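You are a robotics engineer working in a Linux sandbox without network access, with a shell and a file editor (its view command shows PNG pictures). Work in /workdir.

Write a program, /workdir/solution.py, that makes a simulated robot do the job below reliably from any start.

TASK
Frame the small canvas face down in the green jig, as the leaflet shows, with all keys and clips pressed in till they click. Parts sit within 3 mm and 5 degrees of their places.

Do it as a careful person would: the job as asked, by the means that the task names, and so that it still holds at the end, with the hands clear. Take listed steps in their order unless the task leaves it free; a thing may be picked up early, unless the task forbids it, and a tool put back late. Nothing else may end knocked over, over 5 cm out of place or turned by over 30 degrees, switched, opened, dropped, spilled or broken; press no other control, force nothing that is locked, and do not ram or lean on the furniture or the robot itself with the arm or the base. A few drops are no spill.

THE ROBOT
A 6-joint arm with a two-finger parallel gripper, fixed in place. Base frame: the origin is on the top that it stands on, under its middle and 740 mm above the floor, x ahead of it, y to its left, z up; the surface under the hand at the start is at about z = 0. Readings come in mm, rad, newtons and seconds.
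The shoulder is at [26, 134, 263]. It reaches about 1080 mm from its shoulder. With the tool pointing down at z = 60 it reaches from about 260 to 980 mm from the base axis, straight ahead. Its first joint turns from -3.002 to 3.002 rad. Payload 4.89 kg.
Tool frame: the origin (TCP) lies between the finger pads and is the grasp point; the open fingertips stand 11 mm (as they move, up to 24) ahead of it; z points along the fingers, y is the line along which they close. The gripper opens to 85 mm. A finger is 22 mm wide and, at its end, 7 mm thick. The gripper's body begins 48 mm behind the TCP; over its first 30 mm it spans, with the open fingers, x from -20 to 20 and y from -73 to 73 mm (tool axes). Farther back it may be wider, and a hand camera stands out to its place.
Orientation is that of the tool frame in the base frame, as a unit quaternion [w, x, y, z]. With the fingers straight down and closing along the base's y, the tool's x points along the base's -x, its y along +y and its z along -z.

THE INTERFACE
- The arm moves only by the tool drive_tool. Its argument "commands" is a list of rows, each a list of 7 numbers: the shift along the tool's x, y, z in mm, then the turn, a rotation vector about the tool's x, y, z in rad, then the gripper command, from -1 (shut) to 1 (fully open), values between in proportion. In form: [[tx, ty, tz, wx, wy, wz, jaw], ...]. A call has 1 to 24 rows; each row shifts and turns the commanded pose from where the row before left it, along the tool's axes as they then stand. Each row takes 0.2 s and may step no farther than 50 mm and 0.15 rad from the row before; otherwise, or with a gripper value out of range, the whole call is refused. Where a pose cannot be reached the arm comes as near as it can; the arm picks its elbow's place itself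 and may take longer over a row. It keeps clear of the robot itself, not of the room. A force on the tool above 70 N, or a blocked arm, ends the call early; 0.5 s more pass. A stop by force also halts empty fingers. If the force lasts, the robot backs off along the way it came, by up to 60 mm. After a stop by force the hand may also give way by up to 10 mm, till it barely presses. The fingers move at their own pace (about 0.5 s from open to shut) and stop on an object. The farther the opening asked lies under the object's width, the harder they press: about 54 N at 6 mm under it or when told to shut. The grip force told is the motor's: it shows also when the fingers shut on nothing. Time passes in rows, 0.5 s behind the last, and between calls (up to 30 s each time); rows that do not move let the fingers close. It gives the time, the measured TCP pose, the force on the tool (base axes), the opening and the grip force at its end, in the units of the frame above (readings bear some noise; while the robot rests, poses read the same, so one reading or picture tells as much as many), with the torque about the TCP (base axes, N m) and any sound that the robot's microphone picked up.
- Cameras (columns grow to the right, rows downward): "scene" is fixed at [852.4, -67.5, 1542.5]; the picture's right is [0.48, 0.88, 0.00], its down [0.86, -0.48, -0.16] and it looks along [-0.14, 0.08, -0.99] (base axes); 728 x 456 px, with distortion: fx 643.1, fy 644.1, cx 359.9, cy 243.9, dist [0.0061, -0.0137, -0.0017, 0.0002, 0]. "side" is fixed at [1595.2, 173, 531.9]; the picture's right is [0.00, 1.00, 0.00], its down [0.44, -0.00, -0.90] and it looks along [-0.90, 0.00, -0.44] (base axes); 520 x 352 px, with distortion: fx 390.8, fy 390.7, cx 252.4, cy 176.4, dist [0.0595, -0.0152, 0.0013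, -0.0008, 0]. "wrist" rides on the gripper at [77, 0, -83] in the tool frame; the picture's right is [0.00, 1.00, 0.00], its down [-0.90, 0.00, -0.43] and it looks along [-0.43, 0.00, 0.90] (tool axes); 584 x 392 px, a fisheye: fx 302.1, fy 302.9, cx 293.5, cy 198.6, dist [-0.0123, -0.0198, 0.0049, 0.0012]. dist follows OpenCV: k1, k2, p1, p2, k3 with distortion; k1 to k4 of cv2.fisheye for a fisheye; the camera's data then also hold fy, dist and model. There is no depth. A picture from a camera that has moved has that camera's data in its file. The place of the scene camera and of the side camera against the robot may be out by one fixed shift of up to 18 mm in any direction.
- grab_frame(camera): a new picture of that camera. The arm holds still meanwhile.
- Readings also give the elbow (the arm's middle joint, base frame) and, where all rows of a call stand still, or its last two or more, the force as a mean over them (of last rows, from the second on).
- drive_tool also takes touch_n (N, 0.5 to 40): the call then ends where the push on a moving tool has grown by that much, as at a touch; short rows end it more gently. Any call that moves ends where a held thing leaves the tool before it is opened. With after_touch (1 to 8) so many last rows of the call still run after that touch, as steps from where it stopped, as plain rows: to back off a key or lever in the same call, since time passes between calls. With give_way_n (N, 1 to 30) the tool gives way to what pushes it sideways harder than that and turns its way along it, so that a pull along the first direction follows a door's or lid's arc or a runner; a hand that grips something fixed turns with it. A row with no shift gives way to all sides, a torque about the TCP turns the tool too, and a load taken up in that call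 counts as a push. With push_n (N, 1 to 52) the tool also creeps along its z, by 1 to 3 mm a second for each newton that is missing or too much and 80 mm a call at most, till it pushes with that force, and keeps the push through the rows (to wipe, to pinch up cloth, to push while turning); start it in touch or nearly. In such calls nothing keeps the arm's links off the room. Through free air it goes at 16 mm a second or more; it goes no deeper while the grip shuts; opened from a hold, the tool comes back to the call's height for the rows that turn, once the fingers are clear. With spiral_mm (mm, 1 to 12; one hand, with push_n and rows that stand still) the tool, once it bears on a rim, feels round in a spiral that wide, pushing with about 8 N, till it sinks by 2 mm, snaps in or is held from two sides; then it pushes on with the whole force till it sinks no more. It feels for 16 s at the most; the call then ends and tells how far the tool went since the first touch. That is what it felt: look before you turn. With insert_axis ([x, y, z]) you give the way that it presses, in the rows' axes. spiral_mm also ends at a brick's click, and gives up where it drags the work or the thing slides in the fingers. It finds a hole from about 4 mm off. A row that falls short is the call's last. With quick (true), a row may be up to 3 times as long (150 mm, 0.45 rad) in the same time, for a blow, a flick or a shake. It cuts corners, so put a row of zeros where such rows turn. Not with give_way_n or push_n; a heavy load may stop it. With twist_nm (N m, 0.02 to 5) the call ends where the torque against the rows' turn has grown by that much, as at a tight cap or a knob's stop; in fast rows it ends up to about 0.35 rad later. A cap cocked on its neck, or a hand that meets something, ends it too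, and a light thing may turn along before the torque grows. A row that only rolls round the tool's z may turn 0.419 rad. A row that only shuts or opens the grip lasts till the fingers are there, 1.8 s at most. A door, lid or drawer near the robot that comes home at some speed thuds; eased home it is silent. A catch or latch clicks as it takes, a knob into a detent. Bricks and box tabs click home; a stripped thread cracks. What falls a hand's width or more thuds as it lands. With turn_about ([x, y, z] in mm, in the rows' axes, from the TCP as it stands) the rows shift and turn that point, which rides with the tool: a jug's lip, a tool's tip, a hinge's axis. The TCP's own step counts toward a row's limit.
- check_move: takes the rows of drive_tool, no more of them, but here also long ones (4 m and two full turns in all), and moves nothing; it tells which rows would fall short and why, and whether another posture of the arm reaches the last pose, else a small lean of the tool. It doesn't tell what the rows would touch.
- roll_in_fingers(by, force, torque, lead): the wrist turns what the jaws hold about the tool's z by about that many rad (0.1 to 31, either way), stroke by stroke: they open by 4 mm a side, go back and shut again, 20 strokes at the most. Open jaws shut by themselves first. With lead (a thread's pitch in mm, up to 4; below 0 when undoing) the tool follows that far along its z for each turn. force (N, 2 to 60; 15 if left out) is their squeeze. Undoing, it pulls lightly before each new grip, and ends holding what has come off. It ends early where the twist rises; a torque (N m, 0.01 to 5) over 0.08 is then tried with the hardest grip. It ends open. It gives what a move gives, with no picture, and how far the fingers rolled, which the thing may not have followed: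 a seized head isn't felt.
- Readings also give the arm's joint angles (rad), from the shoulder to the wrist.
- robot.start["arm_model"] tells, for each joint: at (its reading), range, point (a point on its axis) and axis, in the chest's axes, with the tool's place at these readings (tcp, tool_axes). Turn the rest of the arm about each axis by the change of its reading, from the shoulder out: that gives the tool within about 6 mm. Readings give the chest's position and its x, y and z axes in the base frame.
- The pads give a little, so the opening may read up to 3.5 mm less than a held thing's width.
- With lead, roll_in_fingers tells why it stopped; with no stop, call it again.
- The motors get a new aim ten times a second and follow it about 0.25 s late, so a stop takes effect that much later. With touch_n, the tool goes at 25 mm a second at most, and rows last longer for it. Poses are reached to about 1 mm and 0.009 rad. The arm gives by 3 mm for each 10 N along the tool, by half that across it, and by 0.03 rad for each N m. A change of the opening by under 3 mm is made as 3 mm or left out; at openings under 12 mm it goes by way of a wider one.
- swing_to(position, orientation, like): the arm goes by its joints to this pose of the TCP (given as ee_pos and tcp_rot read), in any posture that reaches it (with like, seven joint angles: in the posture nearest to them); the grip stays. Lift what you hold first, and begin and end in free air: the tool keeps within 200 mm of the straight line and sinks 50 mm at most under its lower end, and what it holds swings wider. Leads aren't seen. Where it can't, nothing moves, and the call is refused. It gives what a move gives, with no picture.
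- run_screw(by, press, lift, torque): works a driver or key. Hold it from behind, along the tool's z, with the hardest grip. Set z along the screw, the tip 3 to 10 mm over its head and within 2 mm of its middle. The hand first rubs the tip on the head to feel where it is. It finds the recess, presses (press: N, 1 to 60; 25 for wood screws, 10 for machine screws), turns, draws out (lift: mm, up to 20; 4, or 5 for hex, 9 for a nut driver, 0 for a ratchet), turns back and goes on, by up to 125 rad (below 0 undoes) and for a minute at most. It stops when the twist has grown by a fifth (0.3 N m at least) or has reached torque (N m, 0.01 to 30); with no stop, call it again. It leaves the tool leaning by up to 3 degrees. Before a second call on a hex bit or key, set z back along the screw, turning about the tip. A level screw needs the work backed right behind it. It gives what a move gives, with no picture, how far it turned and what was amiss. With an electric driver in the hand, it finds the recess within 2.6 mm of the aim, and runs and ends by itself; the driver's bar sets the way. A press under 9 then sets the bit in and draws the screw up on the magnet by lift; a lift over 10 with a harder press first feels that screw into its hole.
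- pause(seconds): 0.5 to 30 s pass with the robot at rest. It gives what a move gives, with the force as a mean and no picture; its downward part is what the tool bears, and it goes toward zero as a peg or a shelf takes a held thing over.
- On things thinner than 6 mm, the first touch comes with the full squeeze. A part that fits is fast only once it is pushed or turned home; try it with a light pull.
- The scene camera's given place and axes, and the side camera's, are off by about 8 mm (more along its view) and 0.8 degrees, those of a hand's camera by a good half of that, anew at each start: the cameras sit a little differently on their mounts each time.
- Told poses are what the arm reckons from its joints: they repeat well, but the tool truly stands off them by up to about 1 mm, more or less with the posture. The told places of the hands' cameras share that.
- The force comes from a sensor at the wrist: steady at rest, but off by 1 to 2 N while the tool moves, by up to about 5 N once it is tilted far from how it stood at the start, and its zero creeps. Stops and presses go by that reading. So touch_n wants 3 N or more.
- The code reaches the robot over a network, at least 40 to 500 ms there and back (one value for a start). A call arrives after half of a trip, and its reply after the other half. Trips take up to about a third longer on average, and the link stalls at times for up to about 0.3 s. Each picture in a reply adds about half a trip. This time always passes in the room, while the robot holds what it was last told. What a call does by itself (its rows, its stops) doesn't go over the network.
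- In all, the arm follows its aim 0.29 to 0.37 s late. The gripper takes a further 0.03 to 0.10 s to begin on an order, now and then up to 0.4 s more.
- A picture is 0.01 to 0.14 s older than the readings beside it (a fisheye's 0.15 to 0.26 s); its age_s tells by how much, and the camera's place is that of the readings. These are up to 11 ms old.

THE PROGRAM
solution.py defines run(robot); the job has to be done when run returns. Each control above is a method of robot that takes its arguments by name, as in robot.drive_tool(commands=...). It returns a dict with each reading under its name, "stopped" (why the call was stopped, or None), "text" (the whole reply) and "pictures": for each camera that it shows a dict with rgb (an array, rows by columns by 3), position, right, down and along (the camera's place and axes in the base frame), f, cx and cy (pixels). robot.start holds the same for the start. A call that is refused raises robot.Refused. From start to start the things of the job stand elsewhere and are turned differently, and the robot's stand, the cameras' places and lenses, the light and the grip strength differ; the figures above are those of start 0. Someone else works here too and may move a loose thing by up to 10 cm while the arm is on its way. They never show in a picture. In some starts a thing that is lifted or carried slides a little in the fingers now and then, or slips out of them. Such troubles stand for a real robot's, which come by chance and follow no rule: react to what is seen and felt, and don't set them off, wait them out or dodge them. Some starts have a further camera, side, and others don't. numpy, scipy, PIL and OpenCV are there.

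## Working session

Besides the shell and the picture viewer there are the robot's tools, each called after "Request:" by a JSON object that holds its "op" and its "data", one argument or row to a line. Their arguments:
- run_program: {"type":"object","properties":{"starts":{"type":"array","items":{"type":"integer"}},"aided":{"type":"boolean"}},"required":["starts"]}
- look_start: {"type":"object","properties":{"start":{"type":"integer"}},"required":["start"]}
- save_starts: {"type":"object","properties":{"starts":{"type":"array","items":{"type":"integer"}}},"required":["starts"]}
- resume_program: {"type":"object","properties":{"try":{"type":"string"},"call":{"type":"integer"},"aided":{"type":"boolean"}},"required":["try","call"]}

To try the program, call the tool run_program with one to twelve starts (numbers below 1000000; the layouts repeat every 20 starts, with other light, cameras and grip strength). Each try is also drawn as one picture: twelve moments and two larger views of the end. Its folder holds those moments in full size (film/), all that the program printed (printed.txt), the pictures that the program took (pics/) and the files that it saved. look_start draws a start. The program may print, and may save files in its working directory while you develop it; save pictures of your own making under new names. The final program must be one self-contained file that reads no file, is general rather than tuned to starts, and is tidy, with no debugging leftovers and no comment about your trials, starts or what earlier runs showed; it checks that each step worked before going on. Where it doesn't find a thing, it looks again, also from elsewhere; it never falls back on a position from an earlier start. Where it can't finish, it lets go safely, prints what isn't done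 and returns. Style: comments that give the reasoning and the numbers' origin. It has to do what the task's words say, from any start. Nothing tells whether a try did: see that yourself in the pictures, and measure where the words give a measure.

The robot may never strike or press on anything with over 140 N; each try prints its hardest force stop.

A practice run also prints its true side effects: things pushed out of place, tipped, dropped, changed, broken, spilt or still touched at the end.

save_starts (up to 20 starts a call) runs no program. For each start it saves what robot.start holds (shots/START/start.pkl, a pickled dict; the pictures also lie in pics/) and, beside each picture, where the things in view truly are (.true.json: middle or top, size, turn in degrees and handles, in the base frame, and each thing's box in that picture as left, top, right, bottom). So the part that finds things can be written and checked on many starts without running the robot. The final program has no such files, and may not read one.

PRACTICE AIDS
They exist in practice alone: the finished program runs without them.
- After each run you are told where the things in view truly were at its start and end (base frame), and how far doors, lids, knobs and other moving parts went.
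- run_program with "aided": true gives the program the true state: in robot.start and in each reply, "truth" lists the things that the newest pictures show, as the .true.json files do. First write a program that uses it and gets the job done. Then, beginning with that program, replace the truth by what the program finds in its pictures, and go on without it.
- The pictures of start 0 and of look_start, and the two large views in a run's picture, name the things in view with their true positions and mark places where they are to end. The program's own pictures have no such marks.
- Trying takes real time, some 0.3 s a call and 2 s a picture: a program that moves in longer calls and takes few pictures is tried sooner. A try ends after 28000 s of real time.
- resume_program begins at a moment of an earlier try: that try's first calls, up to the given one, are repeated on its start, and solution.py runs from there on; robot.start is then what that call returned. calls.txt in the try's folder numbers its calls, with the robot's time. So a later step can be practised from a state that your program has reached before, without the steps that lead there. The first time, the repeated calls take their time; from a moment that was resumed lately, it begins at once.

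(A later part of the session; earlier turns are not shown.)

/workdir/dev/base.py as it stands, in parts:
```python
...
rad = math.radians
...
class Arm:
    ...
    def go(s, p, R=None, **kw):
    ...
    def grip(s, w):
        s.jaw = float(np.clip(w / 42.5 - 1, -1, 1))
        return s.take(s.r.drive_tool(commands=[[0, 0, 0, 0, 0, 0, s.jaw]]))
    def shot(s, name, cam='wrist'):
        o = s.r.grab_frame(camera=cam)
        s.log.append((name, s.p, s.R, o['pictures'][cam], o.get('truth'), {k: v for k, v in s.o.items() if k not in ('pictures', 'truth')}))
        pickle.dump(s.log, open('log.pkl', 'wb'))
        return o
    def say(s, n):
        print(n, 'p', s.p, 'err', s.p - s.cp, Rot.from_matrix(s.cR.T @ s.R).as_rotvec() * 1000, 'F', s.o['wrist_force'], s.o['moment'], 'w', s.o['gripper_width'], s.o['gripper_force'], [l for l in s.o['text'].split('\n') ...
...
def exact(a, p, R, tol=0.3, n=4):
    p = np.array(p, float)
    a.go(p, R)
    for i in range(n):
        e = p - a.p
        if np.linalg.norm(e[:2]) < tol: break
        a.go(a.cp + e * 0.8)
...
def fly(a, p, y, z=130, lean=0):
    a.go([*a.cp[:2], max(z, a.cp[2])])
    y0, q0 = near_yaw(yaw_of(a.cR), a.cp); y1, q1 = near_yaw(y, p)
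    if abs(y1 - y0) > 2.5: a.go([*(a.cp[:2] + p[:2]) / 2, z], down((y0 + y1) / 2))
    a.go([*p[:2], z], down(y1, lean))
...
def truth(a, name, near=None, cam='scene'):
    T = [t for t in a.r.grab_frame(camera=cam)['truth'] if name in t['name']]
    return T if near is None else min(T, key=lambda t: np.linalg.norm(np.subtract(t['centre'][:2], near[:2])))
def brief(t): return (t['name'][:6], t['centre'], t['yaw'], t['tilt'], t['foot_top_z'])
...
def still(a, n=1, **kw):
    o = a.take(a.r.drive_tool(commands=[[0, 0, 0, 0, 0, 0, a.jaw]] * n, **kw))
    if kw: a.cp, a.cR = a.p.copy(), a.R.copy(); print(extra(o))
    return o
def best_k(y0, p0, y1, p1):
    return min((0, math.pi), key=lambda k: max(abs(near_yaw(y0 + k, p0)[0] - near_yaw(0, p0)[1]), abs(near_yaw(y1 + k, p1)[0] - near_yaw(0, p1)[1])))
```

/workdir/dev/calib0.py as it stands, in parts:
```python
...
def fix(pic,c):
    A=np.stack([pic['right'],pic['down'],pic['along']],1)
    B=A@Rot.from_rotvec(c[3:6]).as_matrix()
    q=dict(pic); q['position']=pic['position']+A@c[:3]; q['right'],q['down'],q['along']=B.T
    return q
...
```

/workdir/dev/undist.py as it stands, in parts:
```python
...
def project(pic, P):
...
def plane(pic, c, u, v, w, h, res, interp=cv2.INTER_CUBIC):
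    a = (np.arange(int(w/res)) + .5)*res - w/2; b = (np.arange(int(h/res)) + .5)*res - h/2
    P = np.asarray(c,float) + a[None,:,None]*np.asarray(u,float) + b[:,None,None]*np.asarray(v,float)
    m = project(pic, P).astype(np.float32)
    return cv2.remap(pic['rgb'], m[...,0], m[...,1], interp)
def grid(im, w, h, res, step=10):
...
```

```bash
cd /workdir && tail -1 runs/009_start5/calls.txt && cat > dev/fit5.py <<'E'
import sys; sys.path.insert(0,'dev')
from edge0 import *
L5=pickle.load(open('runs/009_start5/log.pkl','rb'))
V=[l[3] for l in L5 if l[0]!='held']
J=np.array([597.45,109.77,0]); A=np.radians(45.05)
def U(a): return np.array([np.cos(a),np.sin(a),0])
# holes and slots as points
pts=[J+U(A)*a+U(A+np.pi/2)*b+[0,0,36] for a,b in ((138,108),(138,-108),(-138,-108),(-138,108),(135,0),(0,105),(-135,0),(0,-105))]
obs=[]
for p in V:
    for j,P in enumerate(pts):
        uv=project(p,P)
        if not(25<uv[0]<560 and 25<uv[1]<380) or (uv[1]>235 and abs(uv[0]-293)>70): continue
        im=plane(p,P,[1,0,0],[0,1,0],36,36,.25)[:,:,0].astype(np.float32)
        m=np.median(im); b=cv2.GaussianBlur(im,(0,0),2)
        n,lab,st,ce=cv2.connectedComponentsWithStats((b<m*.55).astype(np.uint8))
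        lo,hi=(150,900) if j>3 else (2600,4500)
        ok=[i for i in range(1,n) if lo<st[i,4]<hi and st[i,0]>0 and st[i,1]>0 and st[i,0]+st[i,2]<144 and st[i,1]+st[i,3]<144]
        if len(ok)!=1: continue
        c=(ce[ok[0]]+.5)*.25-18
        obs.append((p,j,project(p,P+[c[0],c[1],0])))
def res(x):
    P=x[6:].reshape(-1,2)
    return np.concatenate([project(fix(p,x[:6]),[*P[j],36])-uv for p,j,uv in obs]+[x[:3]/10,x[3:6]/.03])
r=least_squares(res,np.r_[np.zeros(6),np.array(pts)[:,:2].ravel()],loss='soft_l1')
print(len(obs),r.x[:6],np.median(abs(r.fun))); P=r.x[6:].reshape(-1,2); print(P); print((P-J[:2])@np.array([U(A)[:2],U(A+np.pi/2)[:2]]).T)
np.save('dev/c5.npy',r.x[:6])
ims=[grid(plane(fix(p,r.x[:6]),pts[j],U(A),-U(A+np.pi/2),60,60,.2)[:,:,::-1],60,60,.2) for j,p in enumerate(V[4:8])]
cv2.imwrite('view/a.png',np.vstack([np.hstack(ims),cv2.resize(np.hstack([L5[0][3]['rgb'],V[1]['rgb']])[:,:,::-1],(1200,403))]))
E
python3 dev/fit5.py
```

```text
133 191.7 s drive_tool
26 [ 3.135 -4.465  3.014 -0.005 -0.003 -0.01 ] 0.10914624379358884
[[618.367 284.827]
 [770.81  131.327]
 [575.422 -63.969]
 [422.714  89.285]
 [693.093 206.756]
 [522.124 186.026]
 [500.193  14.19 ]
 [671.926  34.645]]
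[[ 138.67   108.873]
 [ 137.734 -107.461]
 [-138.522 -107.155]
 [-137.946  109.192]
 [ 136.21     0.831]
 [   0.751  107.184]
 [-136.355    1.305]
 [  -0.551 -105.784]]
```

View /workdir/view/a.png

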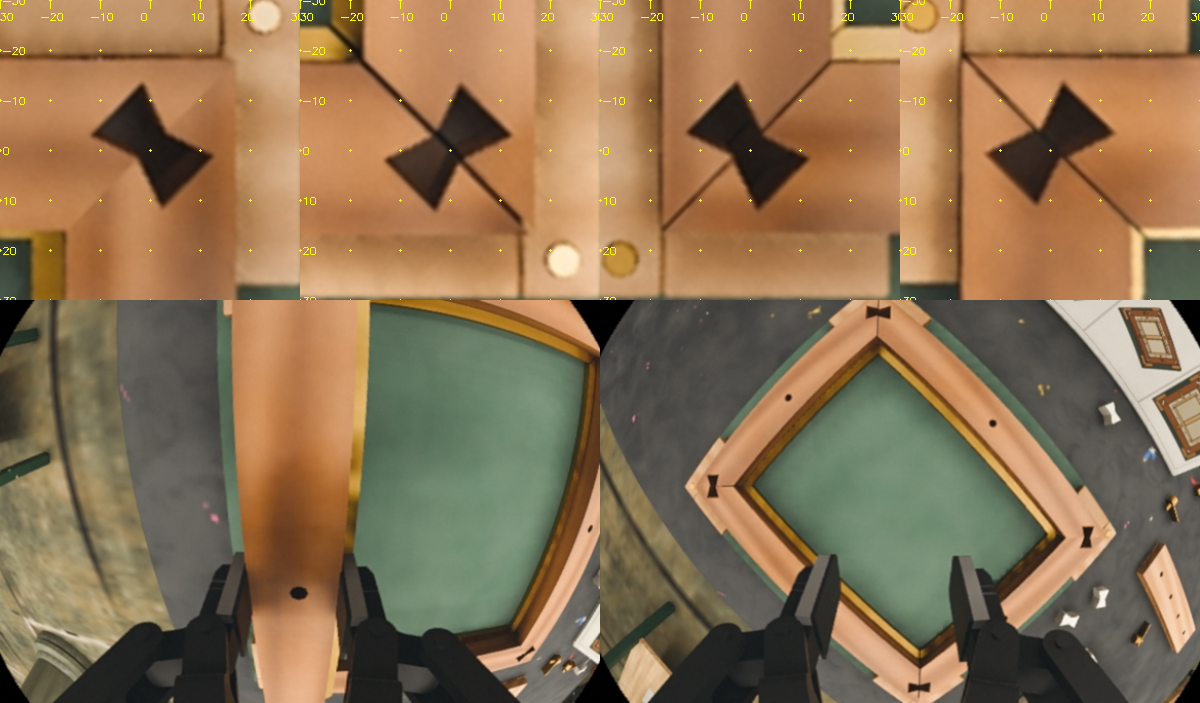

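```bash
cd /workdir && cat > dev/ex7.py <<'E'
def run(robot):
    a = Arm(robot); a.jaw = 46 / 42.5 - 1
    S = [([770.8, 131.3], 90, 0.0), ([618.4, 284.8], 180, 1.2), ([575.4, -64.0], 180, 0.0)]
    for near, (s, sa, off) in zip(([715, 293], [694, 334], [494, 330]), S):
        t = truth(a, 'key', near); c = np.array(t['centre'], float); ya = rad(t['yaw'] + 135); ta = rad(sa + 90)
        s = np.array([*s, 36.]) + off * U(ta + .6)
        k = best_k(ya, c, ta, s)
        a.grip(32); fly(a, c, ya + k, z=70); still(a); a.shot('key')
        exact(a, [*c[:2], 9 + 24], a.cR); a.grip(0); a.say('gripped')
        a.go([*c[:2], 85]); fly(a, s, ta + k, z=85)
        exact(a, [*s[:2], 36 + 33 + 4], a.cR); still(a); o = a.shot('held'); print([brief(x) for x in o['truth'] if 'key' in x['name'] and x['centre'][2] > 20])
        a.go([*a.cp[:2], 36 + 24 + 1], touch_n=4, step=1.5); a.say('in')
        if a.p[2] > 66:
            still(a, push_n=10, spiral_mm=2.5); a.say('spiral')
        a.grip(30); a.go([*a.cp[:2], 80]); o = a.shot('loose'); print([brief(x) for x in o['truth'] if 'key' in x['name'] and x['centre'][2] > 20])
        a.grip(0)
        a.go([*s[:2], 50], touch_n=4, step=2); a.say('touch')
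        for f in (10, 20, 35, 50):
            still(a, 3, push_n=f)
        a.go([*a.cp[:2], 85]); a.grip(32); o = a.shot('done'); print([brief(x) for x in o['truth'] if 'key' in x['name'] and x['centre'][2] > 20])
E
cat dev/base.py dev/ex7.py > solution.py
```

```text
(no output)
```

Request:
{"op": "resume_program", "data": {
  "try": "runs/009_start5",
  "call": 133,
  "aided": true
}}

```text
start 5: the program ran to its end; ended at 304 s after 99 calls; force stops 2, the hardest at 86 N; side effects: none; picture: runs/010_start5/film.png
truly, at the start (base frame, mm): long frame moulding middle [418.0, -32.0, 12.0], turned -43.0 degrees; short frame moulding middle [366.0, -205.0, 12.0], turned 141.0 degrees; long frame moulding middle [402.0, -110.0, 12.0], turned -44.0 degrees; short frame moulding middle [215.0, -228.0, 12.0], turned -40.0 degrees; small canvas middle [917.0, 346.0, 9.0], turned 39.0 degrees; dovetail key middle [494.0, 330.0, 8.0], turned -20.0 degrees; canvas clip middle [762.0, 434.0, 7.0], turned -97.0 degrees; dovetail key middle [715.0, 293.0, 8.0], turned 30.0 degrees; canvas clip middle [597.0, 450.0, 7.0], turned 140.0 degrees; dovetail key middle [546.0, 588.0, 8.0], turned -75.0 degrees; canvas clip middle [566.0, 529.0, 7.0], turned -126.0 degrees; dovetail key middle [694.0, 334.0, 8.0], turned 135.0 degrees; canvas clip middle [788.0, 644.0, 7.0], turned -57.0 degrees; leaflet middle [337.0, 370.0, 133.0], turned 45.0 degrees; proof sheet middle [35.0, 672.0, 160.0], its own corners [[215.0, 703.0, 160.0], [66.0, 851.0, 160.0], [-144.0, 641.0, 160.0], [5.0, 493.0, 160.0]], 100% lying open
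truly, at the end (base frame, mm): long frame moulding middle [525.0, 182.0, 24.0], turned -135.0 degrees; short frame moulding middle [693.0, 205.0, 24.0], turned 135.0 degrees; long frame moulding middle [672.0, 36.0, 24.0], turned 45.0 degrees; short frame moulding middle [502.0, 14.0, 24.0], turned -45.0 degrees; small canvas middle [917.0, 346.0, 9.0], turned 39.0 degrees; dovetail key middle [519.0, 399.0, 7.0], turned 79.0 degrees; canvas clip middle [762.0, 434.0, 7.0], turned -97.0 degrees; dovetail key middle [772.0, 131.0, 28.0], turned 45.0 degrees; canvas clip middle [597.0, 450.0, 7.0], turned 140.0 degrees; dovetail key middle [546.0, 588.0, 8.0], turned -75.0 degrees; canvas clip middle [566.0, 529.0, 7.0], turned -126.0 degrees; dovetail key middle [620.0, 283.0, 28.0], turned 135.0 degrees; canvas clip middle [788.0, 644.0, 7.0], turned -57.0 degrees
ow 12: the force on the tool changed by as much as was ask
touch p [618.6 284.1  61. ] err [-0.22  0.43  0.  ] [-0.    2.83 -2.83] F [-0.2, -0.4, 1.8] [0.06, -0.06, -0.02] w 0.0 45.8 []
{'stopped': None, 'ee_pos': [618.9, 284.2, 60.6], 'wrist_force': [-2.6, -1.4, 10.1], 'mean force': [-1.86, -0.99, 8.14], 'gripper_width': 0.0, 'stops so far': '1, the hardest at 70 N'}
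{'stopped': None, 'ee_pos': [618.9, 284.1, 60.0], 'wrist_force': [-4.9, 0.7, 18.0], 'mean force': [-4.57, -0.1, 16.31], 'gripper_width': 0.0, 'heard': 'snap', 'stops so far': '1, the hardest at 70 N'}
{'stopped': None, 'ee_pos': [618.9, 284.1, 60.0], 'wrist_force': [-10.4, -1.2, 36.2], 'mean force': [-9.37, -0.81, 31.65], 'gripper_width': 0.0, 'stops so far': '1, the hardest at 70 N'}
{'stopped': None, 'ee_pos': [618.9, 284.1, 59.9], 'wrist_force': [-15.1, -2.7, 50.4], 'mean force': [-14.15, -2.39, 47.02], 'gripper_width': 0.0, 'stops so far': '1, the hardest at 70 N'}
[('doveta', [771.0, 131.0, 28.0], 45.0, 0, [20.0, 36.0]), ('doveta', [619.0, 284.0, 28.0], 135.0, 0, [20.0, 36.0])]
gripped p [494.2 329.7  32.9] err [ -0.28  -0.94 -20.5 ] [-1.69  1.07  1.6 ] F [0.2, 0.1, 1.0] [-0.06, 0.02, -0.01] w 20.0 55.2 []
STOP stopped in row 12: the force on the tool passed its limit at 86 N (the
[('doveta', [772.0, 131.0, 28.0], 45.0, 0, [20.0, 36.0])]
in p [575.9 -63.6  60.5] err [ 1.14  1.6  -0.5 ] [-1.41  1.41 -5.66] F [-0.6, 0.3, 1.1] [-0.06, -0.1, 0.01] w 0.0 41.8 []
[('doveta', [772.0, 131.0, 28.0], 45.0, 0, [20.0, 36.0])]
STOP stopped in row 13: the force on the tool changed by as much as was ask
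touch p [575.8 -62.9  60. ] err [0.61 1.5  0.07] [-1.41  1.41 -5.66] F [-0.8, -0.1, 1.5] [0.0, -0.06, 0.01] w 0.0 44.5 []
{'stopped': None, 'ee_pos': [575.8, -62.8, 59.9], 'wrist_force': [-2.7, 0.9, 9.4], 'mean force': [-2.42, 0.71, 8.47], 'gripper_width': 0.0, 'stops so far': '2, the hardest at 86 N'}
{'stopped': None, 'ee_pos': [575.8, -62.8, 59.9], 'wrist_force': [-5.7, 1.7, 19.9], 'mean force': [-5.04, 1.62, 17.83], 'gripper_width': 0.0, 'stops so far': '2, the hardest at 86 N'}
{'stopped': None, 'ee_pos': [575.8, -62.8, 59.8], 'wrist_force': [-10.1, 3.3, 35.8], 'mean force': [-9.11, 3.04, 32.43], 'gripper_width': 0.0, 'stops so far': '2, the hardest at 86 N'}
{'stopped': None, 'ee_pos': [575.8, -62.8, 59.8], 'wrist_force': [-13.3, 4.6, 49.1], 'mean force': [-12.8, 4.32, 46.38], 'gripper_width': 0.0, 'stops so far': '2, the hardest at 86 N'}
[('doveta', [772.0, 131.0, 28.0], 45.0, 0, [20.0, 36.0])]
```

```bash
cd /workdir; head -30 runs/010_start5/printed.txt | cut -c1-330; tail -1 runs/010_start5/calls.txt
```

```text
gripped p [714.8 293.1  33.3] err [-0.44  0.18  0.7 ] [-1.04 -7.93 -1.19] F [0.5, 0.3, 1.0] [-0.03, 0.1, 0.0] w 20.0 56.1 []
[('doveta', [771.0, 131.0, 48.0], 45.0, 0, [40.0, 56.0])]
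in p [770.8 131.3  61.8] err [0.  0.  0.8] [ 2. -6.  4.] F [0.2, 0.2, 0.8] [-0.03, 0.05, 0.01] w 20.0 55.7 []
[('doveta', [771.0, 130.0, 29.0], 45.0, 0, [21.0, 37.0])]
STOP stopped in row 12: the force on the tool changed by as much as was ask
touch p [770.4 131.4  60.9] err [-0.4  0.1  0. ] [ 2. -6.  4.] F [-0.3, 0.5, 1.6] [-0.09, -0.05, -0.01] w 0.0 45.2 []
{'stopped': None, 'ee_pos': [770.5, 131.4, 60.6], 'wrist_force': [-3.2, 0.2, 9.6], 'mean force': [-2.84, 0.24, 8.31], 'gripper_width': 0.0}
{'stopped': None, 'ee_pos': [770.6, 131.4, 59.9], 'wrist_force': [-7.1, -0.2, 19.7], 'mean force': [-6.47, -0.22, 17.33], 'gripper_width': 0.0, 'heard': 'snap'}
{'stopped': None, 'ee_pos': [770.6, 131.4, 59.9], 'wrist_force': [-13.5, -0.8, 35.6], 'mean force': [-11.98, -0.67, 31.62], 'gripper_width': 0.0}
{'stopped': None, 'ee_pos': [770.6, 131.4, 59.9], 'wrist_force': [-18.6, -0.9, 50.7], 'mean force': [-17.7, -1.01, 47.01], 'gripper_width': 0.0}
[('doveta', [771.0, 130.0, 28.0], 45.0, 0, [20.0, 36.0])]
STOP stopped in row 1: the force on the tool passed its limit at 70 N (the 
gripped p [693.7 334.5  33.3] err [ 0.14  0.3  -0.34] [-1.42  1.41 -0.  ] F [-0.4, -0.6, -0.4] [0.04, -0.04, -0.01] w 20.0 56.1 []
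[('doveta', [771.0, 131.0, 28.0], 45.0, 0, [20.0, 36.0]), ('doveta', [620.0, 284.0, 47.0], 135.0, 0, [39.0, 55.0])]
in p [618.5 283.7  60.3] err [ 0.13  0.26 -0.7 ] [-0.    2.83 -2.83] F [0.1, 0.0, 0.4] [-0.02, 0.02, -0.01] w 20.0 55.8 []
[('doveta', [771.0, 131.0, 28.0], 45.0, 0, [20.0, 36.0]), ('doveta', [619.0, 284.0, 29.0], 135.0, 0, [21.0, 37.0])]
STOP stopped in row 12: the force on the tool changed by as much as was ask
touch p [618.6 284.1  61. ] err [-0.22  0.43  0.  ] [-0.    2.83 -2.83] F [-0.2, -0.4, 1.8] [0.06, -0.06, -0.02] w 0.0 45.8 []
{'stopped': None, 'ee_pos': [618.9, 284.2, 60.6], 'wrist_force': [-2.6, -1.4, 10.1], 'mean force': [-1.86, -0.99, 8.14], 'gripper_width': 0.0, 'stops so far': '1, the hardest at 70 N'}
{'stopped': None, 'ee_pos': [618.9, 284.1, 60.0], 'wrist_force': [-4.9, 0.7, 18.0], 'mean force': [-4.57, -0.1, 16.31], 'gripper_width': 0.0, 'heard': 'snap', 'stops so far': '1, the hardest at 70 N'}
{'stopped': None, 'ee_pos': [618.9, 284.1, 60.0], 'wrist_force': [-10.4, -1.2, 36.2], 'mean force': [-9.37, -0.81, 31.65], 'gripper_width': 0.0, 'stops so far': '1, the hardest at 70 N'}
{'stopped': None, 'ee_pos': [618.9, 284.1, 59.9], 'wrist_force': [-15.1, -2.7, 50.4], 'mean force': [-14.15, -2.39, 47.02], 'gripper_width': 0.0, 'stops so far': '1, the hardest at 70 N'}
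[('doveta', [771.0, 131.0, 28.0], 45.0, 0, [20.0, 36.0]), ('doveta', [619.0, 284.0, 28.0], 135.0, 0, [20.0, 36.0])]
gripped p [494.2 329.7  32.9] err [ -0.28  -0.94 -20.5 ] [-1.69  1.07  1.6 ] F [0.2, 0.1, 1.0] [-0.06, 0.02, -0.01] w 20.0 55.2 []
STOP stopped in row 12: the force on the tool passed its limit at 86 N (the
[('doveta', [772.0, 131.0, 28.0], 45.0, 0, [20.0, 36.0])]
in p [575.9 -63.6  60.5] err [ 1.14  1.6  -0.5 ] [-1.41  1.41 -5.66] F [-0.6, 0.3, 1.1] [-0.06, -0.1, 0.01] w 0.0 41.8 []
[('doveta', [772.0, 131.0, 28.0], 45.0, 0, [20.0, 36.0])]
STOP stopped in row 13: the force on the tool changed by as much as was ask
touch p [575.8 -62.9  60. ] err [0.61 1.5  0.07] [-1.41  1.41 -5.66] F [-0.8, -0.1, 1.5] [0.0, -0.06, 0.01] w 0.0 44.5 []
232 304.4 s grab_frame
```

```bash
cd /workdir; ls; ls dev runs; cat dev/base.py
```

```text
dev
pics
runs
shots
solution.py
start0
view
dev:
base.py
c0.npy
c1.npy
c5.npy
calib0.py
edge0.py
ex1.py
ex2.py
ex3.py
ex4.py
ex5.py
ex6.py
ex7.py
fit5.py
kin0.py
mont.py
undist.py

runs:
002_start1
003_start0
004_start0
005_start0
006_start0
007_start1
008_start5
009_start5
010_start5
import math, pickle
import numpy as np, cv2
from scipy.spatial.transform import Rotation as Rot
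np.set_printoptions(precision=2, suppress=True)
rad = math.radians
def quat_to_R(q):
    return Rot.from_quat([q[1], q[2], q[3], q[0]]).as_matrix()
def Rz(a):
    c, s = math.cos(a), math.sin(a)
    return np.array([[c, -s, 0], [s, c, 0], [0, 0, 1.0]])
def down(yaw, lean=0.0):
    """yaw: direction in which the camera looks (tool -x); lean tips the fingers that way"""
    R = Rz(yaw) @ np.diag([-1.0, 1, -1])
    return R @ Rot.from_rotvec([0, -lean, 0]).as_matrix()

class Arm:
    def __init__(s, robot):
        s.r = robot; s.take(robot.start); s.jaw = 1.0; s.cp, s.cR = s.p.copy(), s.R.copy(); s.log = []
    def take(s, o):
        s.o = o; s.p = np.array(o['ee_pos'], float); s.R = quat_to_R(o['tcp_rot']); return o
    def rows(s, p, R, step=45.0, turn=0.14):
        p0, R0 = s.cp, s.cR
        w = Rot.from_matrix(R0.T @ R).as_rotvec()
        n = max(1, math.ceil(np.linalg.norm(p - p0) / step), math.ceil(np.linalg.norm(w) / turn))
        out = []; Rc = R0
        for i in range(n):
            out.append([*map(float, Rc.T @ (p - p0) / n), *map(float, w / n), float(s.jaw)])
            Rc = Rc @ Rot.from_rotvec(w / n).as_matrix()
        return out
    def go(s, p, R=None, **kw):
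        p = np.array(p, float); R = s.cR if R is None else R
        k = {a: kw.pop(a) for a in ('step', 'turn') if a in kw}
        rows = s.rows(p, R, **k)
        for i in range(0, len(rows), 24):
            o = s.take(s.r.drive_tool(commands=rows[i:i + 24], **kw))
            if o['stopped']:
                print('STOP', o['stopped'][:70])
                if 'line' in o['stopped']:
                    d = p - s.cp; t = np.clip((s.p - s.cp) @ d / max(d @ d, 1e-9), 0, 1)
                    s.cp = s.cp + t * d; s.cR = s.cR @ Rot.from_rotvec(t * Rot.from_matrix(s.cR.T @ R).as_rotvec()).as_matrix()
                else: s.cp, s.cR = s.p.copy(), s.R.copy()
                return o
            if 'short' in o['text']: print(o['text'])
        s.cp, s.cR = p, R
        return o
    def grip(s, w):
        s.jaw = float(np.clip(w / 42.5 - 1, -1, 1))
        return s.take(s.r.drive_tool(commands=[[0, 0, 0, 0, 0, 0, s.jaw]]))
    def shot(s, name, cam='wrist'):
        o = s.r.grab_frame(camera=cam)
        s.log.append((name, s.p, s.R, o['pictures'][cam], o.get('truth'), {k: v for k, v in s.o.items() if k not in ('pictures', 'truth')}))
        pickle.dump(s.log, open('log.pkl', 'wb'))
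        return o
    def say(s, n):
        print(n, 'p', s.p, 'err', s.p - s.cp, Rot.from_matrix(s.cR.T @ s.R).as_rotvec() * 1000, 'F', s.o['wrist_force'], s.o['moment'], 'w', s.o['gripper_width'], s.o['gripper_force'], [l for l in s.o['text'].split('\n') if 'sound' in l or 'hear' in l or 'click' in l])
def cam_at(target, R, dist):
    along = R @ np.array([-0.43, 0, 0.90]); along /= np.linalg.norm(along)
    return np.array(target) - along * dist - R @ np.array([77, 0, -83.0])
def U(a): return np.array([math.cos(a), math.sin(a), 0.0])
def wrap(a): return (a + math.pi) % (2 * math.pi) - math.pi
def tip(w): return float(np.interp(w, [0, 20, 30, 40, 55, 70, 85], [24, 24, 23.3, 22.4, 20.1, 16.3, 11]))
def exact(a, p, R, tol=0.3, n=4):
    p = np.array(p, float)
    a.go(p, R)
    for i in range(n):
        e = p - a.p
        if np.linalg.norm(e[:2]) < tol: break
        a.go(a.cp + e * 0.8)
def near_yaw(y, p):
    """tool yaw within the roll range"""
    q1 = math.atan2(p[1], p[0] - 60) - math.asin(127 / math.hypot(p[1], p[0] - 60))
    return q1 + wrap(y - q1), q1
def yaw_of(R): return math.atan2(R[1, 1], R[0, 1]) - math.pi / 2
def fly(a, p, y, z=130, lean=0):
    a.go([*a.cp[:2], max(z, a.cp[2])])
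    y0, q0 = near_yaw(yaw_of(a.cR), a.cp); y1, q1 = near_yaw(y, p)
    if abs(y1 - y0) > 2.5: a.go([*(a.cp[:2] + p[:2]) / 2, z], down((y0 + y1) / 2))
    a.go([*p[:2], z], down(y1, lean))
JC = np.array([597.45, 109.77, 0]); JA = rad(45.05)
def truth(a, name, near=None, cam='scene'):
    T = [t for t in a.r.grab_frame(camera=cam)['truth'] if name in t['name']]
    return T if near is None else min(T, key=lambda t: np.linalg.norm(np.subtract(t['centre'][:2], near[:2])))
def brief(t): return (t['name'][:6], t['centre'], t['yaw'], t['tilt'], t['foot_top_z'])
def extra(o): return {k: v for k, v in o.items() if k not in ('text', 'time_s', 'tcp_rot', 'moment', 'joint angles', 'elbow', "joints allow a turn about the tool's z of", 'chest position', 'chest axes', 'truth', 'pictures', 'gripper_force')}
def still(a, n=1, **kw):
    o = a.take(a.r.drive_tool(commands=[[0, 0, 0, 0, 0, 0, a.jaw]] * n, **kw))
    if kw: a.cp, a.cR = a.p.copy(), a.R.copy(); print(extra(o))
    return o
def best_k(y0, p0, y1, p1):
    return min((0, math.pi), key=lambda k: max(abs(near_yaw(y0 + k, p0)[0] - near_yaw(0, p0)[1]), abs(near_yaw(y1 + k, p1)[0] - near_yaw(0, p1)[1])))
```

```bash
cd /workdir; cat dev/kin0.py; cat dev/undist.py; cat dev/calib0.py; cat dev/edge0.py; cat dev/fit5.py
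```

```text
import numpy as np, math, json, glob, pickle
from scipy.spatial.transform import Rotation as Rot
def things(s):
    out=[]
    for f in glob.glob(f'/workdir/shots/{s}/pics/*.true.json'):
        for t in json.load(open(f))['things']:
            if not any(o['name']==t['name'] and o['centre']==t['centre'] for o in out): out.append(t)
    return out
def ik(p,z):
    W=p-242*z-[60,0,263]; rho=np.hypot(W[...,0],W[...,1]); q1=np.arctan2(W[...,1],W[...,0])-np.arcsin(np.clip(134/rho,-1,1))
    e=np.stack([np.cos(q1),np.sin(q1),0*q1],-1); n=np.stack([-np.sin(q1),np.cos(q1),0*q1],-1)
    d=np.cross(z,n); d/=np.linalg.norm(d,axis=-1,keepdims=True)
    V=W-100*d; r=np.sum(V*e,-1); h=V[...,2]; c=(r*r+h*h-425**2-392**2)/(2*425*392)
    q3=np.arccos(np.clip(c,-1,1)); q2=np.arctan2(r,h)-np.arctan2(392*np.sin(q3),425+392*np.cos(q3))
    return q1,q2,q3,e,n,d
def board_dist(P,L):
    c,a=L; u=np.array([math.cos(a),math.sin(a),0]); b=np.array([-u[1],u[0],0]); f=np.array([c[0],c[1],0])-96.5*b
    s=(b*137+[0,0,265])/298.3; D=P-f
    return np.linalg.norm(D-np.clip(D@u,-210,210)[...,None]*u-np.clip(D@s,0,298.3)[...,None]*s,axis=-1)
def clear(p,z,L,shoulder=True):
    q1,q2,q3,e,n,d=ik(p,z); S=np.array([60,0,263.]); up=np.array([0,0,1.])
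    ua=e*np.sin(q2)[...,None]+up*np.cos(q2)[...,None]; E=S+425*ua; W=p-242*z; V=W-100*d
    caps=[(S+138*n,S+138*n+400*ua,42),(E+27*n,E+147*n,55),(E+7*n,V-127*n,38),(V-140*n,V,40),(V,W+10*d,40),(W-20*z,p-100*z,40),(p-90*z,p-50*z,30),(p-50*z,p+10*z,14)]
    if shoulder: caps.append((S+38*n,S+158*n,60))
    t=np.linspace(0,1,21)[:,None,None]
    m=np.min([board_dist(A+t*(B-A),L).min(0)-r for A,B,r in caps],0)
    return np.where(q3>0.15,m,-99)
if __name__=='__main__':
    az,le=np.meshgrid(np.radians(np.arange(0,360,10)),np.radians(np.arange(0,61,5))); az=az.ravel(); le=le.ravel()
    Z=np.stack([np.sin(le)*np.cos(az),np.sin(le)*np.sin(az),-np.cos(le)],-1)
    for s in range(20):
        T=things(s); lf=[t for t in T if t['name']=='leaflet']
        if not lf: print(s,'no leaflet',len(T)); continue
        c=np.array(lf[0]['centre'][:2]); a=math.radians(lf[0]['yaw']); u=np.array([math.cos(a),math.sin(a)])
        ph=np.radians(np.arange(-80,70,2)); n=np.stack([-np.sin(ph),np.cos(ph),0*ph],-1)
        def sweep(L): return min(board_dist(np.array([60,0,263.])+n*k,L).min() for k in (100,130,158))-60
        need=next(d for d in range(0,300,5) if sweep((c+u*d,a))>=8)
        row=[]
        for t in T:
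            if t['name'] in('dovetail key','canvas clip','small canvas'):
                r=[]
                for d in sorted({0,need}):
                    m=clear(np.array([*t['centre'][:2],7.])-Z*15,Z,(c+u*d,a)); ok=m>8
                    r.append(int(round(math.degrees(le[ok].min()))) if ok.any() else f'X{m.max():.0f}')
                if any(x!=0 for x in r): row.append((t['name'][-4:],[int(v) for v in t['centre'][:2]],r))
        print(s,len([t for t in T if t['name'] in('dovetail key','canvas clip')]),'sweep %.0f shift %d'%(sweep((c,a)),need),row)
import numpy as np, cv2, pickle, sys
def project(pic, P):
    d = np.asarray(P, float) - pic['position']
    x, y, z = d @ pic['right'], d @ pic['down'], d @ pic['along']
    k = pic['dist']
    if pic['model'] == 'fisheye':
        r = np.hypot(x, y) + 1e-9; t = np.arctan2(r, z)
        s = t * (1 + k[0]*t**2 + k[1]*t**4 + k[2]*t**6 + k[3]*t**8) / r
        return np.stack([pic['cx'] + pic['f']*x*s, pic['cy'] + pic['fy']*y*s], -1)
    x, y = x / z, y / z; r2 = x*x + y*y; g = 1 + k[0]*r2 + k[1]*r2**2 + k[4]*r2**3
    return np.stack([pic['cx'] + pic['f']*(x*g + 2*k[2]*x*y + k[3]*(r2+2*x*x)), pic['cy'] + pic['fy']*(y*g + k[2]*(r2+2*y*y) + 2*k[3]*x*y)], -1)
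def plane(pic, c, u, v, w, h, res, interp=cv2.INTER_CUBIC):
    a = (np.arange(int(w/res)) + .5)*res - w/2; b = (np.arange(int(h/res)) + .5)*res - h/2
    P = np.asarray(c,float) + a[None,:,None]*np.asarray(u,float) + b[:,None,None]*np.asarray(v,float)
    m = project(pic, P).astype(np.float32)
    return cv2.remap(pic['rgb'], m[...,0], m[...,1], interp)
def grid(im, w, h, res, step=10):
    im = im.copy()
    for k in range(-int(w/2/step), int(w/2/step)+1):
        x = int((k*step + w/2)/res); cv2.line(im,(x,0),(x,8),(0,255,255),1); cv2.putText(im,str(k*step),(x-10,20),0,.35,(0,255,255),1)
        for j in range(-int(h/2/step), int(h/2/step)+1):
            cv2.circle(im,(x,int((j*step+h/2)/res)),1,(0,255,255),-1)
    for k in range(-int(h/2/step), int(h/2/step)+1):
        y = int((k*step + h/2)/res); cv2.putText(im,str(k*step),(2,y+4),0,.35,(0,255,255),1)
    return im
import sys; sys.path.insert(0,'dev')
from undist import *
from scipy.spatial.transform import Rotation as Rot
from scipy.optimize import least_squares
np.set_printoptions(precision=3,suppress=True,linewidth=150)
L=pickle.load(open('runs/004_start0/log.pkl','rb'))
def rays(pic,uv):
    x=(uv[...,0]-pic['cx'])/pic['f']; y=(uv[...,1]-pic['cy'])/pic['fy']; rd=np.hypot(x,y)+1e-12; t=rd.copy(); k=pic['dist']
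    for _ in range(10): t=rd/(1+k[0]*t**2+k[1]*t**4+k[2]*t**6+k[3]*t**8)
    s=np.sin(t)/rd
    return (x*s)[...,None]*pic['right']+(y*s)[...,None]*pic['down']+np.cos(t)[...,None]*pic['along']
def fix(pic,c):
    A=np.stack([pic['right'],pic['down'],pic['along']],1)
    B=A@Rot.from_rotvec(c[3:6]).as_matrix()
    q=dict(pic); q['position']=pic['position']+A@c[:3]; q['right'],q['down'],q['along']=B.T
    return q
if __name__=='__main__':
    for l in L[:6]:
        p=l[3]; print(l[2].T@(p['position']-l[1]), l[2].T@p['right'], l[2].T@p['along'],p['age_s'])
    # holder holes and moulding holes as points
    obs=[]
    pts=[np.array([728+d*.7071,488+d*.7071,16]) for d in (-75,-25,25,75)]+[np.array([391,-26,24.])+3.5*np.array([.695,.719,0])]
    for l in L:
        p=l[3]
        if p['model']!='fisheye': continue
        g=cv2.cvtColor(p['rgb'],cv2.COLOR_RGB2GRAY).astype(np.float32)
        for j,P in enumerate(pts):
            if np.linalg.norm(P-p['position'])>420: continue
            uv=project(p,P)
            if not(25<uv[0]<560 and 25<uv[1]<250): continue
            im=plane(p,P,[1,0,0],[0,1,0],30,30,.25)[:,:,0].astype(np.float32)
            m=np.median(im); b=cv2.GaussianBlur(im,(0,0),2)
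            n,lab,st,ce=cv2.connectedComponentsWithStats((b<m*.55).astype(np.uint8))
            ok=[i for i in range(1,n) if 150<st[i,4]<900 and st[i,0]>0 and st[i,1]>0 and st[i,0]+st[i,2]<120 and st[i,1]+st[i,3]<120]
            if len(ok)!=1: continue
            c=(ce[ok[0]]+.5)*.25-15
            obs.append((p,j,project(p,P+[c[0],c[1],0]),np.sqrt(st[ok[0],4]/np.pi)*.5))
    print(len(obs),[round(o[3],1) for o in obs])
    def res(x):
        P=x[6:].reshape(-1,2)
        return np.concatenate([project(fix(p,x[:6]),[*P[j],pts[j][2]])-uv for p,j,uv,_ in obs]+[x[:3]/10,x[3:6]/.03])
    r=least_squares(res,np.r_[np.zeros(6),np.array(pts)[:,:2].ravel()],loss='soft_l1')
    print(r.x[:6],r.x[6:].reshape(-1,2)); print(r.fun[:-6].reshape(-1,2).T)
    np.save('dev/c0.npy',r.x[:6])
import sys; sys.path.insert(0,'dev')
from calib0 import *
from scipy.ndimage import map_coordinates
def poly_samples(poly,z,step,trim=1.5):
    poly=np.asarray(poly,float); P=[];N=[]
    area=np.sum(poly[:,0]*np.roll(poly[:,1],-1)-poly[:,1]*np.roll(poly[:,0],-1))
    for a,b in zip(poly,np.roll(poly,-1,0)):
        l=np.linalg.norm(b-a); d=(b-a)/l; n=np.array([d[1],-d[0]])*np.sign(area)
        for t in np.linspace(.15,.85,step): P.append([*(a+(b-a)*t),z]); N.append([*n,0])
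    return np.array(P),np.array(N)
def find(pic,P,N,rng,ch=0):
    g=cv2.GaussianBlur(pic['rgb'][:,:,ch].astype(np.float32),(0,0),.7)
    uv=project(pic,P); T=np.cross(N,[0,0,1.]); t=project(pic,P+T*.5)-uv; n=np.stack([t[:,1],-t[:,0]],1); n/=np.linalg.norm(n,axis=1)[:,None]
    n*=np.sign(np.sum(n*(project(pic,P+N*.5)-uv),1))[:,None]
    s=np.arange(-rng,rng+.01,.25); q=uv[:,None]+n[:,None]*s[None,:,None]
    I=map_coordinates(g,[q[...,1],q[...,0]],order=3,mode='nearest'); d=-np.gradient(I,.25,axis=1)
    k=np.clip(d.argmax(1),1,len(s)-2); i=np.arange(len(k)); a,b,c=d[i,k-1],d[i,k],d[i,k+1]
    off=s[k]+.25*.5*(a-c)/np.minimum(a-2*b+c,-1e-6)
    ok=(b>10)&(k>1)&(k<len(s)-2)&(uv[:,0]>20)&(uv[:,0]<564)&(uv[:,1]>5)&(uv[:,1]<385)
    ok&=~((uv[:,1]>235)&(abs(uv[:,0]-293)>70))
    return uv+n*off[:,None],n,ok
def place(P,x,y,a):
    c,s=np.cos(a),np.sin(a); return P@np.array([[c,s,0],[-s,c,0],[0,0,1]])+[x,y,0]
def jig(g):
    a,b,w,l,z=g; P=[];N=[]
    for sx in(-1,1):
        for sy in(-1,1):
            p,n=poly_samples(np.array([[a,b],[a-l,b],[a-l,b+w],[a+w,b+w],[a+w,b-l],[a,b-l]])*[sx,sy],z,5); P.append(p);N.append(n)
    return np.vstack(P),np.vstack(N)
def mould(g,L=155):
    w,sm,sd,s0,s1,dl=g; L=L+dl; r=.70711
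    m=np.array([L-sm,sm]); along=np.array([-r,r]); inn=np.array([-r,-r])
    half=[[L,0],m-along*s0,m-along*s1+inn*sd,m+along*s1+inn*sd,m+along*s0,[L-w,w]]
    half=np.array(half); poly=np.vstack([half,half[::-1]*[-1,1]])
    return poly_samples(poly,24,5)
def key(g):
    l,e,w=g; return poly_samples([[l,-e],[l,e],[0,w],[-l,e],[-l,-e],[0,-w]],16,5)
def holder(g):
    l,w=g; return poly_samples([[l,-w],[l,w],[-l,w],[-l,-w]],16,8)
if __name__=='__main__':
    L3=pickle.load(open('runs/003_start0/log.pkl','rb'))
    V=[l[3] for l in L+L3[9:] if l[3]['model']=='fisheye']
    objs=[(jig,[155.5,125.5,18,50,22],[597.3,111.8,np.pi/4]),(mould,[34,17,10,4,7.2,0],[405.3,-11.3,np.radians(136)]),(key,[10,7,4],[782,244,np.radians(1)]),(key,[10,7,4],[816,212,np.radians(131)]),(holder,[105,25],[728,488,np.pi/4])]
    x=np.concatenate([np.load('dev/c0.npy')]+[np.r_[g,p] for _,g,p in objs])
    def unpack(x):
        i=6; out=[]
        for f,g,p in objs:
            P,N=f(x[i:i+len(g)]); i+=len(g); out.append((place(P,*x[i:i+3]),place(N,0,0,x[i+2]))); i+=3
        return np.vstack([o[0] for o in out]),np.vstack([o[1] for o in out])
    for rng in (4,3,2,2):
        P,N=unpack(x); M=[]
        for p in V:
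            e,n,ok=find(fix(p,x[:6]),P,N,rng); ok&=np.linalg.norm(P-p['position'],axis=1)<380; M.append((e,n,ok))
        def res(x,split=False):
            P,N=unpack(x)
            r=[np.sum((project(fix(p,x[:6]),P[ok])-e[ok])*n[ok],1) for p,(e,n,ok) in zip(V,M)]
            return r if split else np.concatenate(r)
        r=least_squares(res,x,loss='cauchy',f_scale=.5); x=r.x
    print(x[:6]); i=6
    for f,g,p in objs: print(f.__name__,x[i:i+len(g)],x[i+len(g):i+len(g)+3]*[1,1,180/np.pi]); i+=len(g)+3
    print([ (len(q),round(float(np.median(abs(q))),2)) for q in res(x,True) if len(q)])
    np.save('dev/c1.npy',x[:6])
import sys; sys.path.insert(0,'dev')
from edge0 import *
L5=pickle.load(open('runs/009_start5/log.pkl','rb'))
V=[l[3] for l in L5 if l[0]!='held']
J=np.array([597.45,109.77,0]); A=np.radians(45.05)
def U(a): return np.array([np.cos(a),np.sin(a),0])
# holes and slots as points
pts=[J+U(A)*a+U(A+np.pi/2)*b+[0,0,36] for a,b in ((138,108),(138,-108),(-138,-108),(-138,108),(135,0),(0,105),(-135,0),(0,-105))]
obs=[]
for p in V:
    for j,P in enumerate(pts):
        uv=project(p,P)
        if not(25<uv[0]<560 and 25<uv[1]<380) or (uv[1]>235 and abs(uv[0]-293)>70): continue
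        im=plane(p,P,[1,0,0],[0,1,0],36,36,.25)[:,:,0].astype(np.float32)
        m=np.median(im); b=cv2.GaussianBlur(im,(0,0),2)
        n,lab,st,ce=cv2.connectedComponentsWithStats((b<m*.55).astype(np.uint8))
        lo,hi=(150,900) if j>3 else (2600,4500)
        ok=[i for i in range(1,n) if lo<st[i,4]<hi and st[i,0]>0 and st[i,1]>0 and st[i,0]+st[i,2]<144 and st[i,1]+st[i,3]<144]
        if len(ok)!=1: continue
        c=(ce[ok[0]]+.5)*.25-18
        obs.append((p,j,project(p,P+[c[0],c[1],0])))
def res(x):
    P=x[6:].reshape(-1,2)
    return np.concatenate([project(fix(p,x[:6]),[*P[j],36])-uv for p,j,uv in obs]+[x[:3]/10,x[3:6]/.03])
r=least_squares(res,np.r_[np.zeros(6),np.array(pts)[:,:2].ravel()],loss='soft_l1')
print(len(obs),r.x[:6],np.median(abs(r.fun))); P=r.x[6:].reshape(-1,2); print(P); print((P-J[:2])@np.array([U(A)[:2],U(A+np.pi/2)[:2]]).T)
np.save('dev/c5.npy',r.x[:6])
ims=[grid(plane(fix(p,r.x[:6]),pts[j],U(A),-U(A+np.pi/2),60,60,.2)[:,:,::-1],60,60,.2) for j,p in enumerate(V[4:8])]
cv2.imwrite('view/a.png',np.vstack([np.hstack(ims),cv2.resize(np.hstack([L5[0][3]['rgb'],V[1]['rgb']])[:,:,::-1],(1200,403))]))
```

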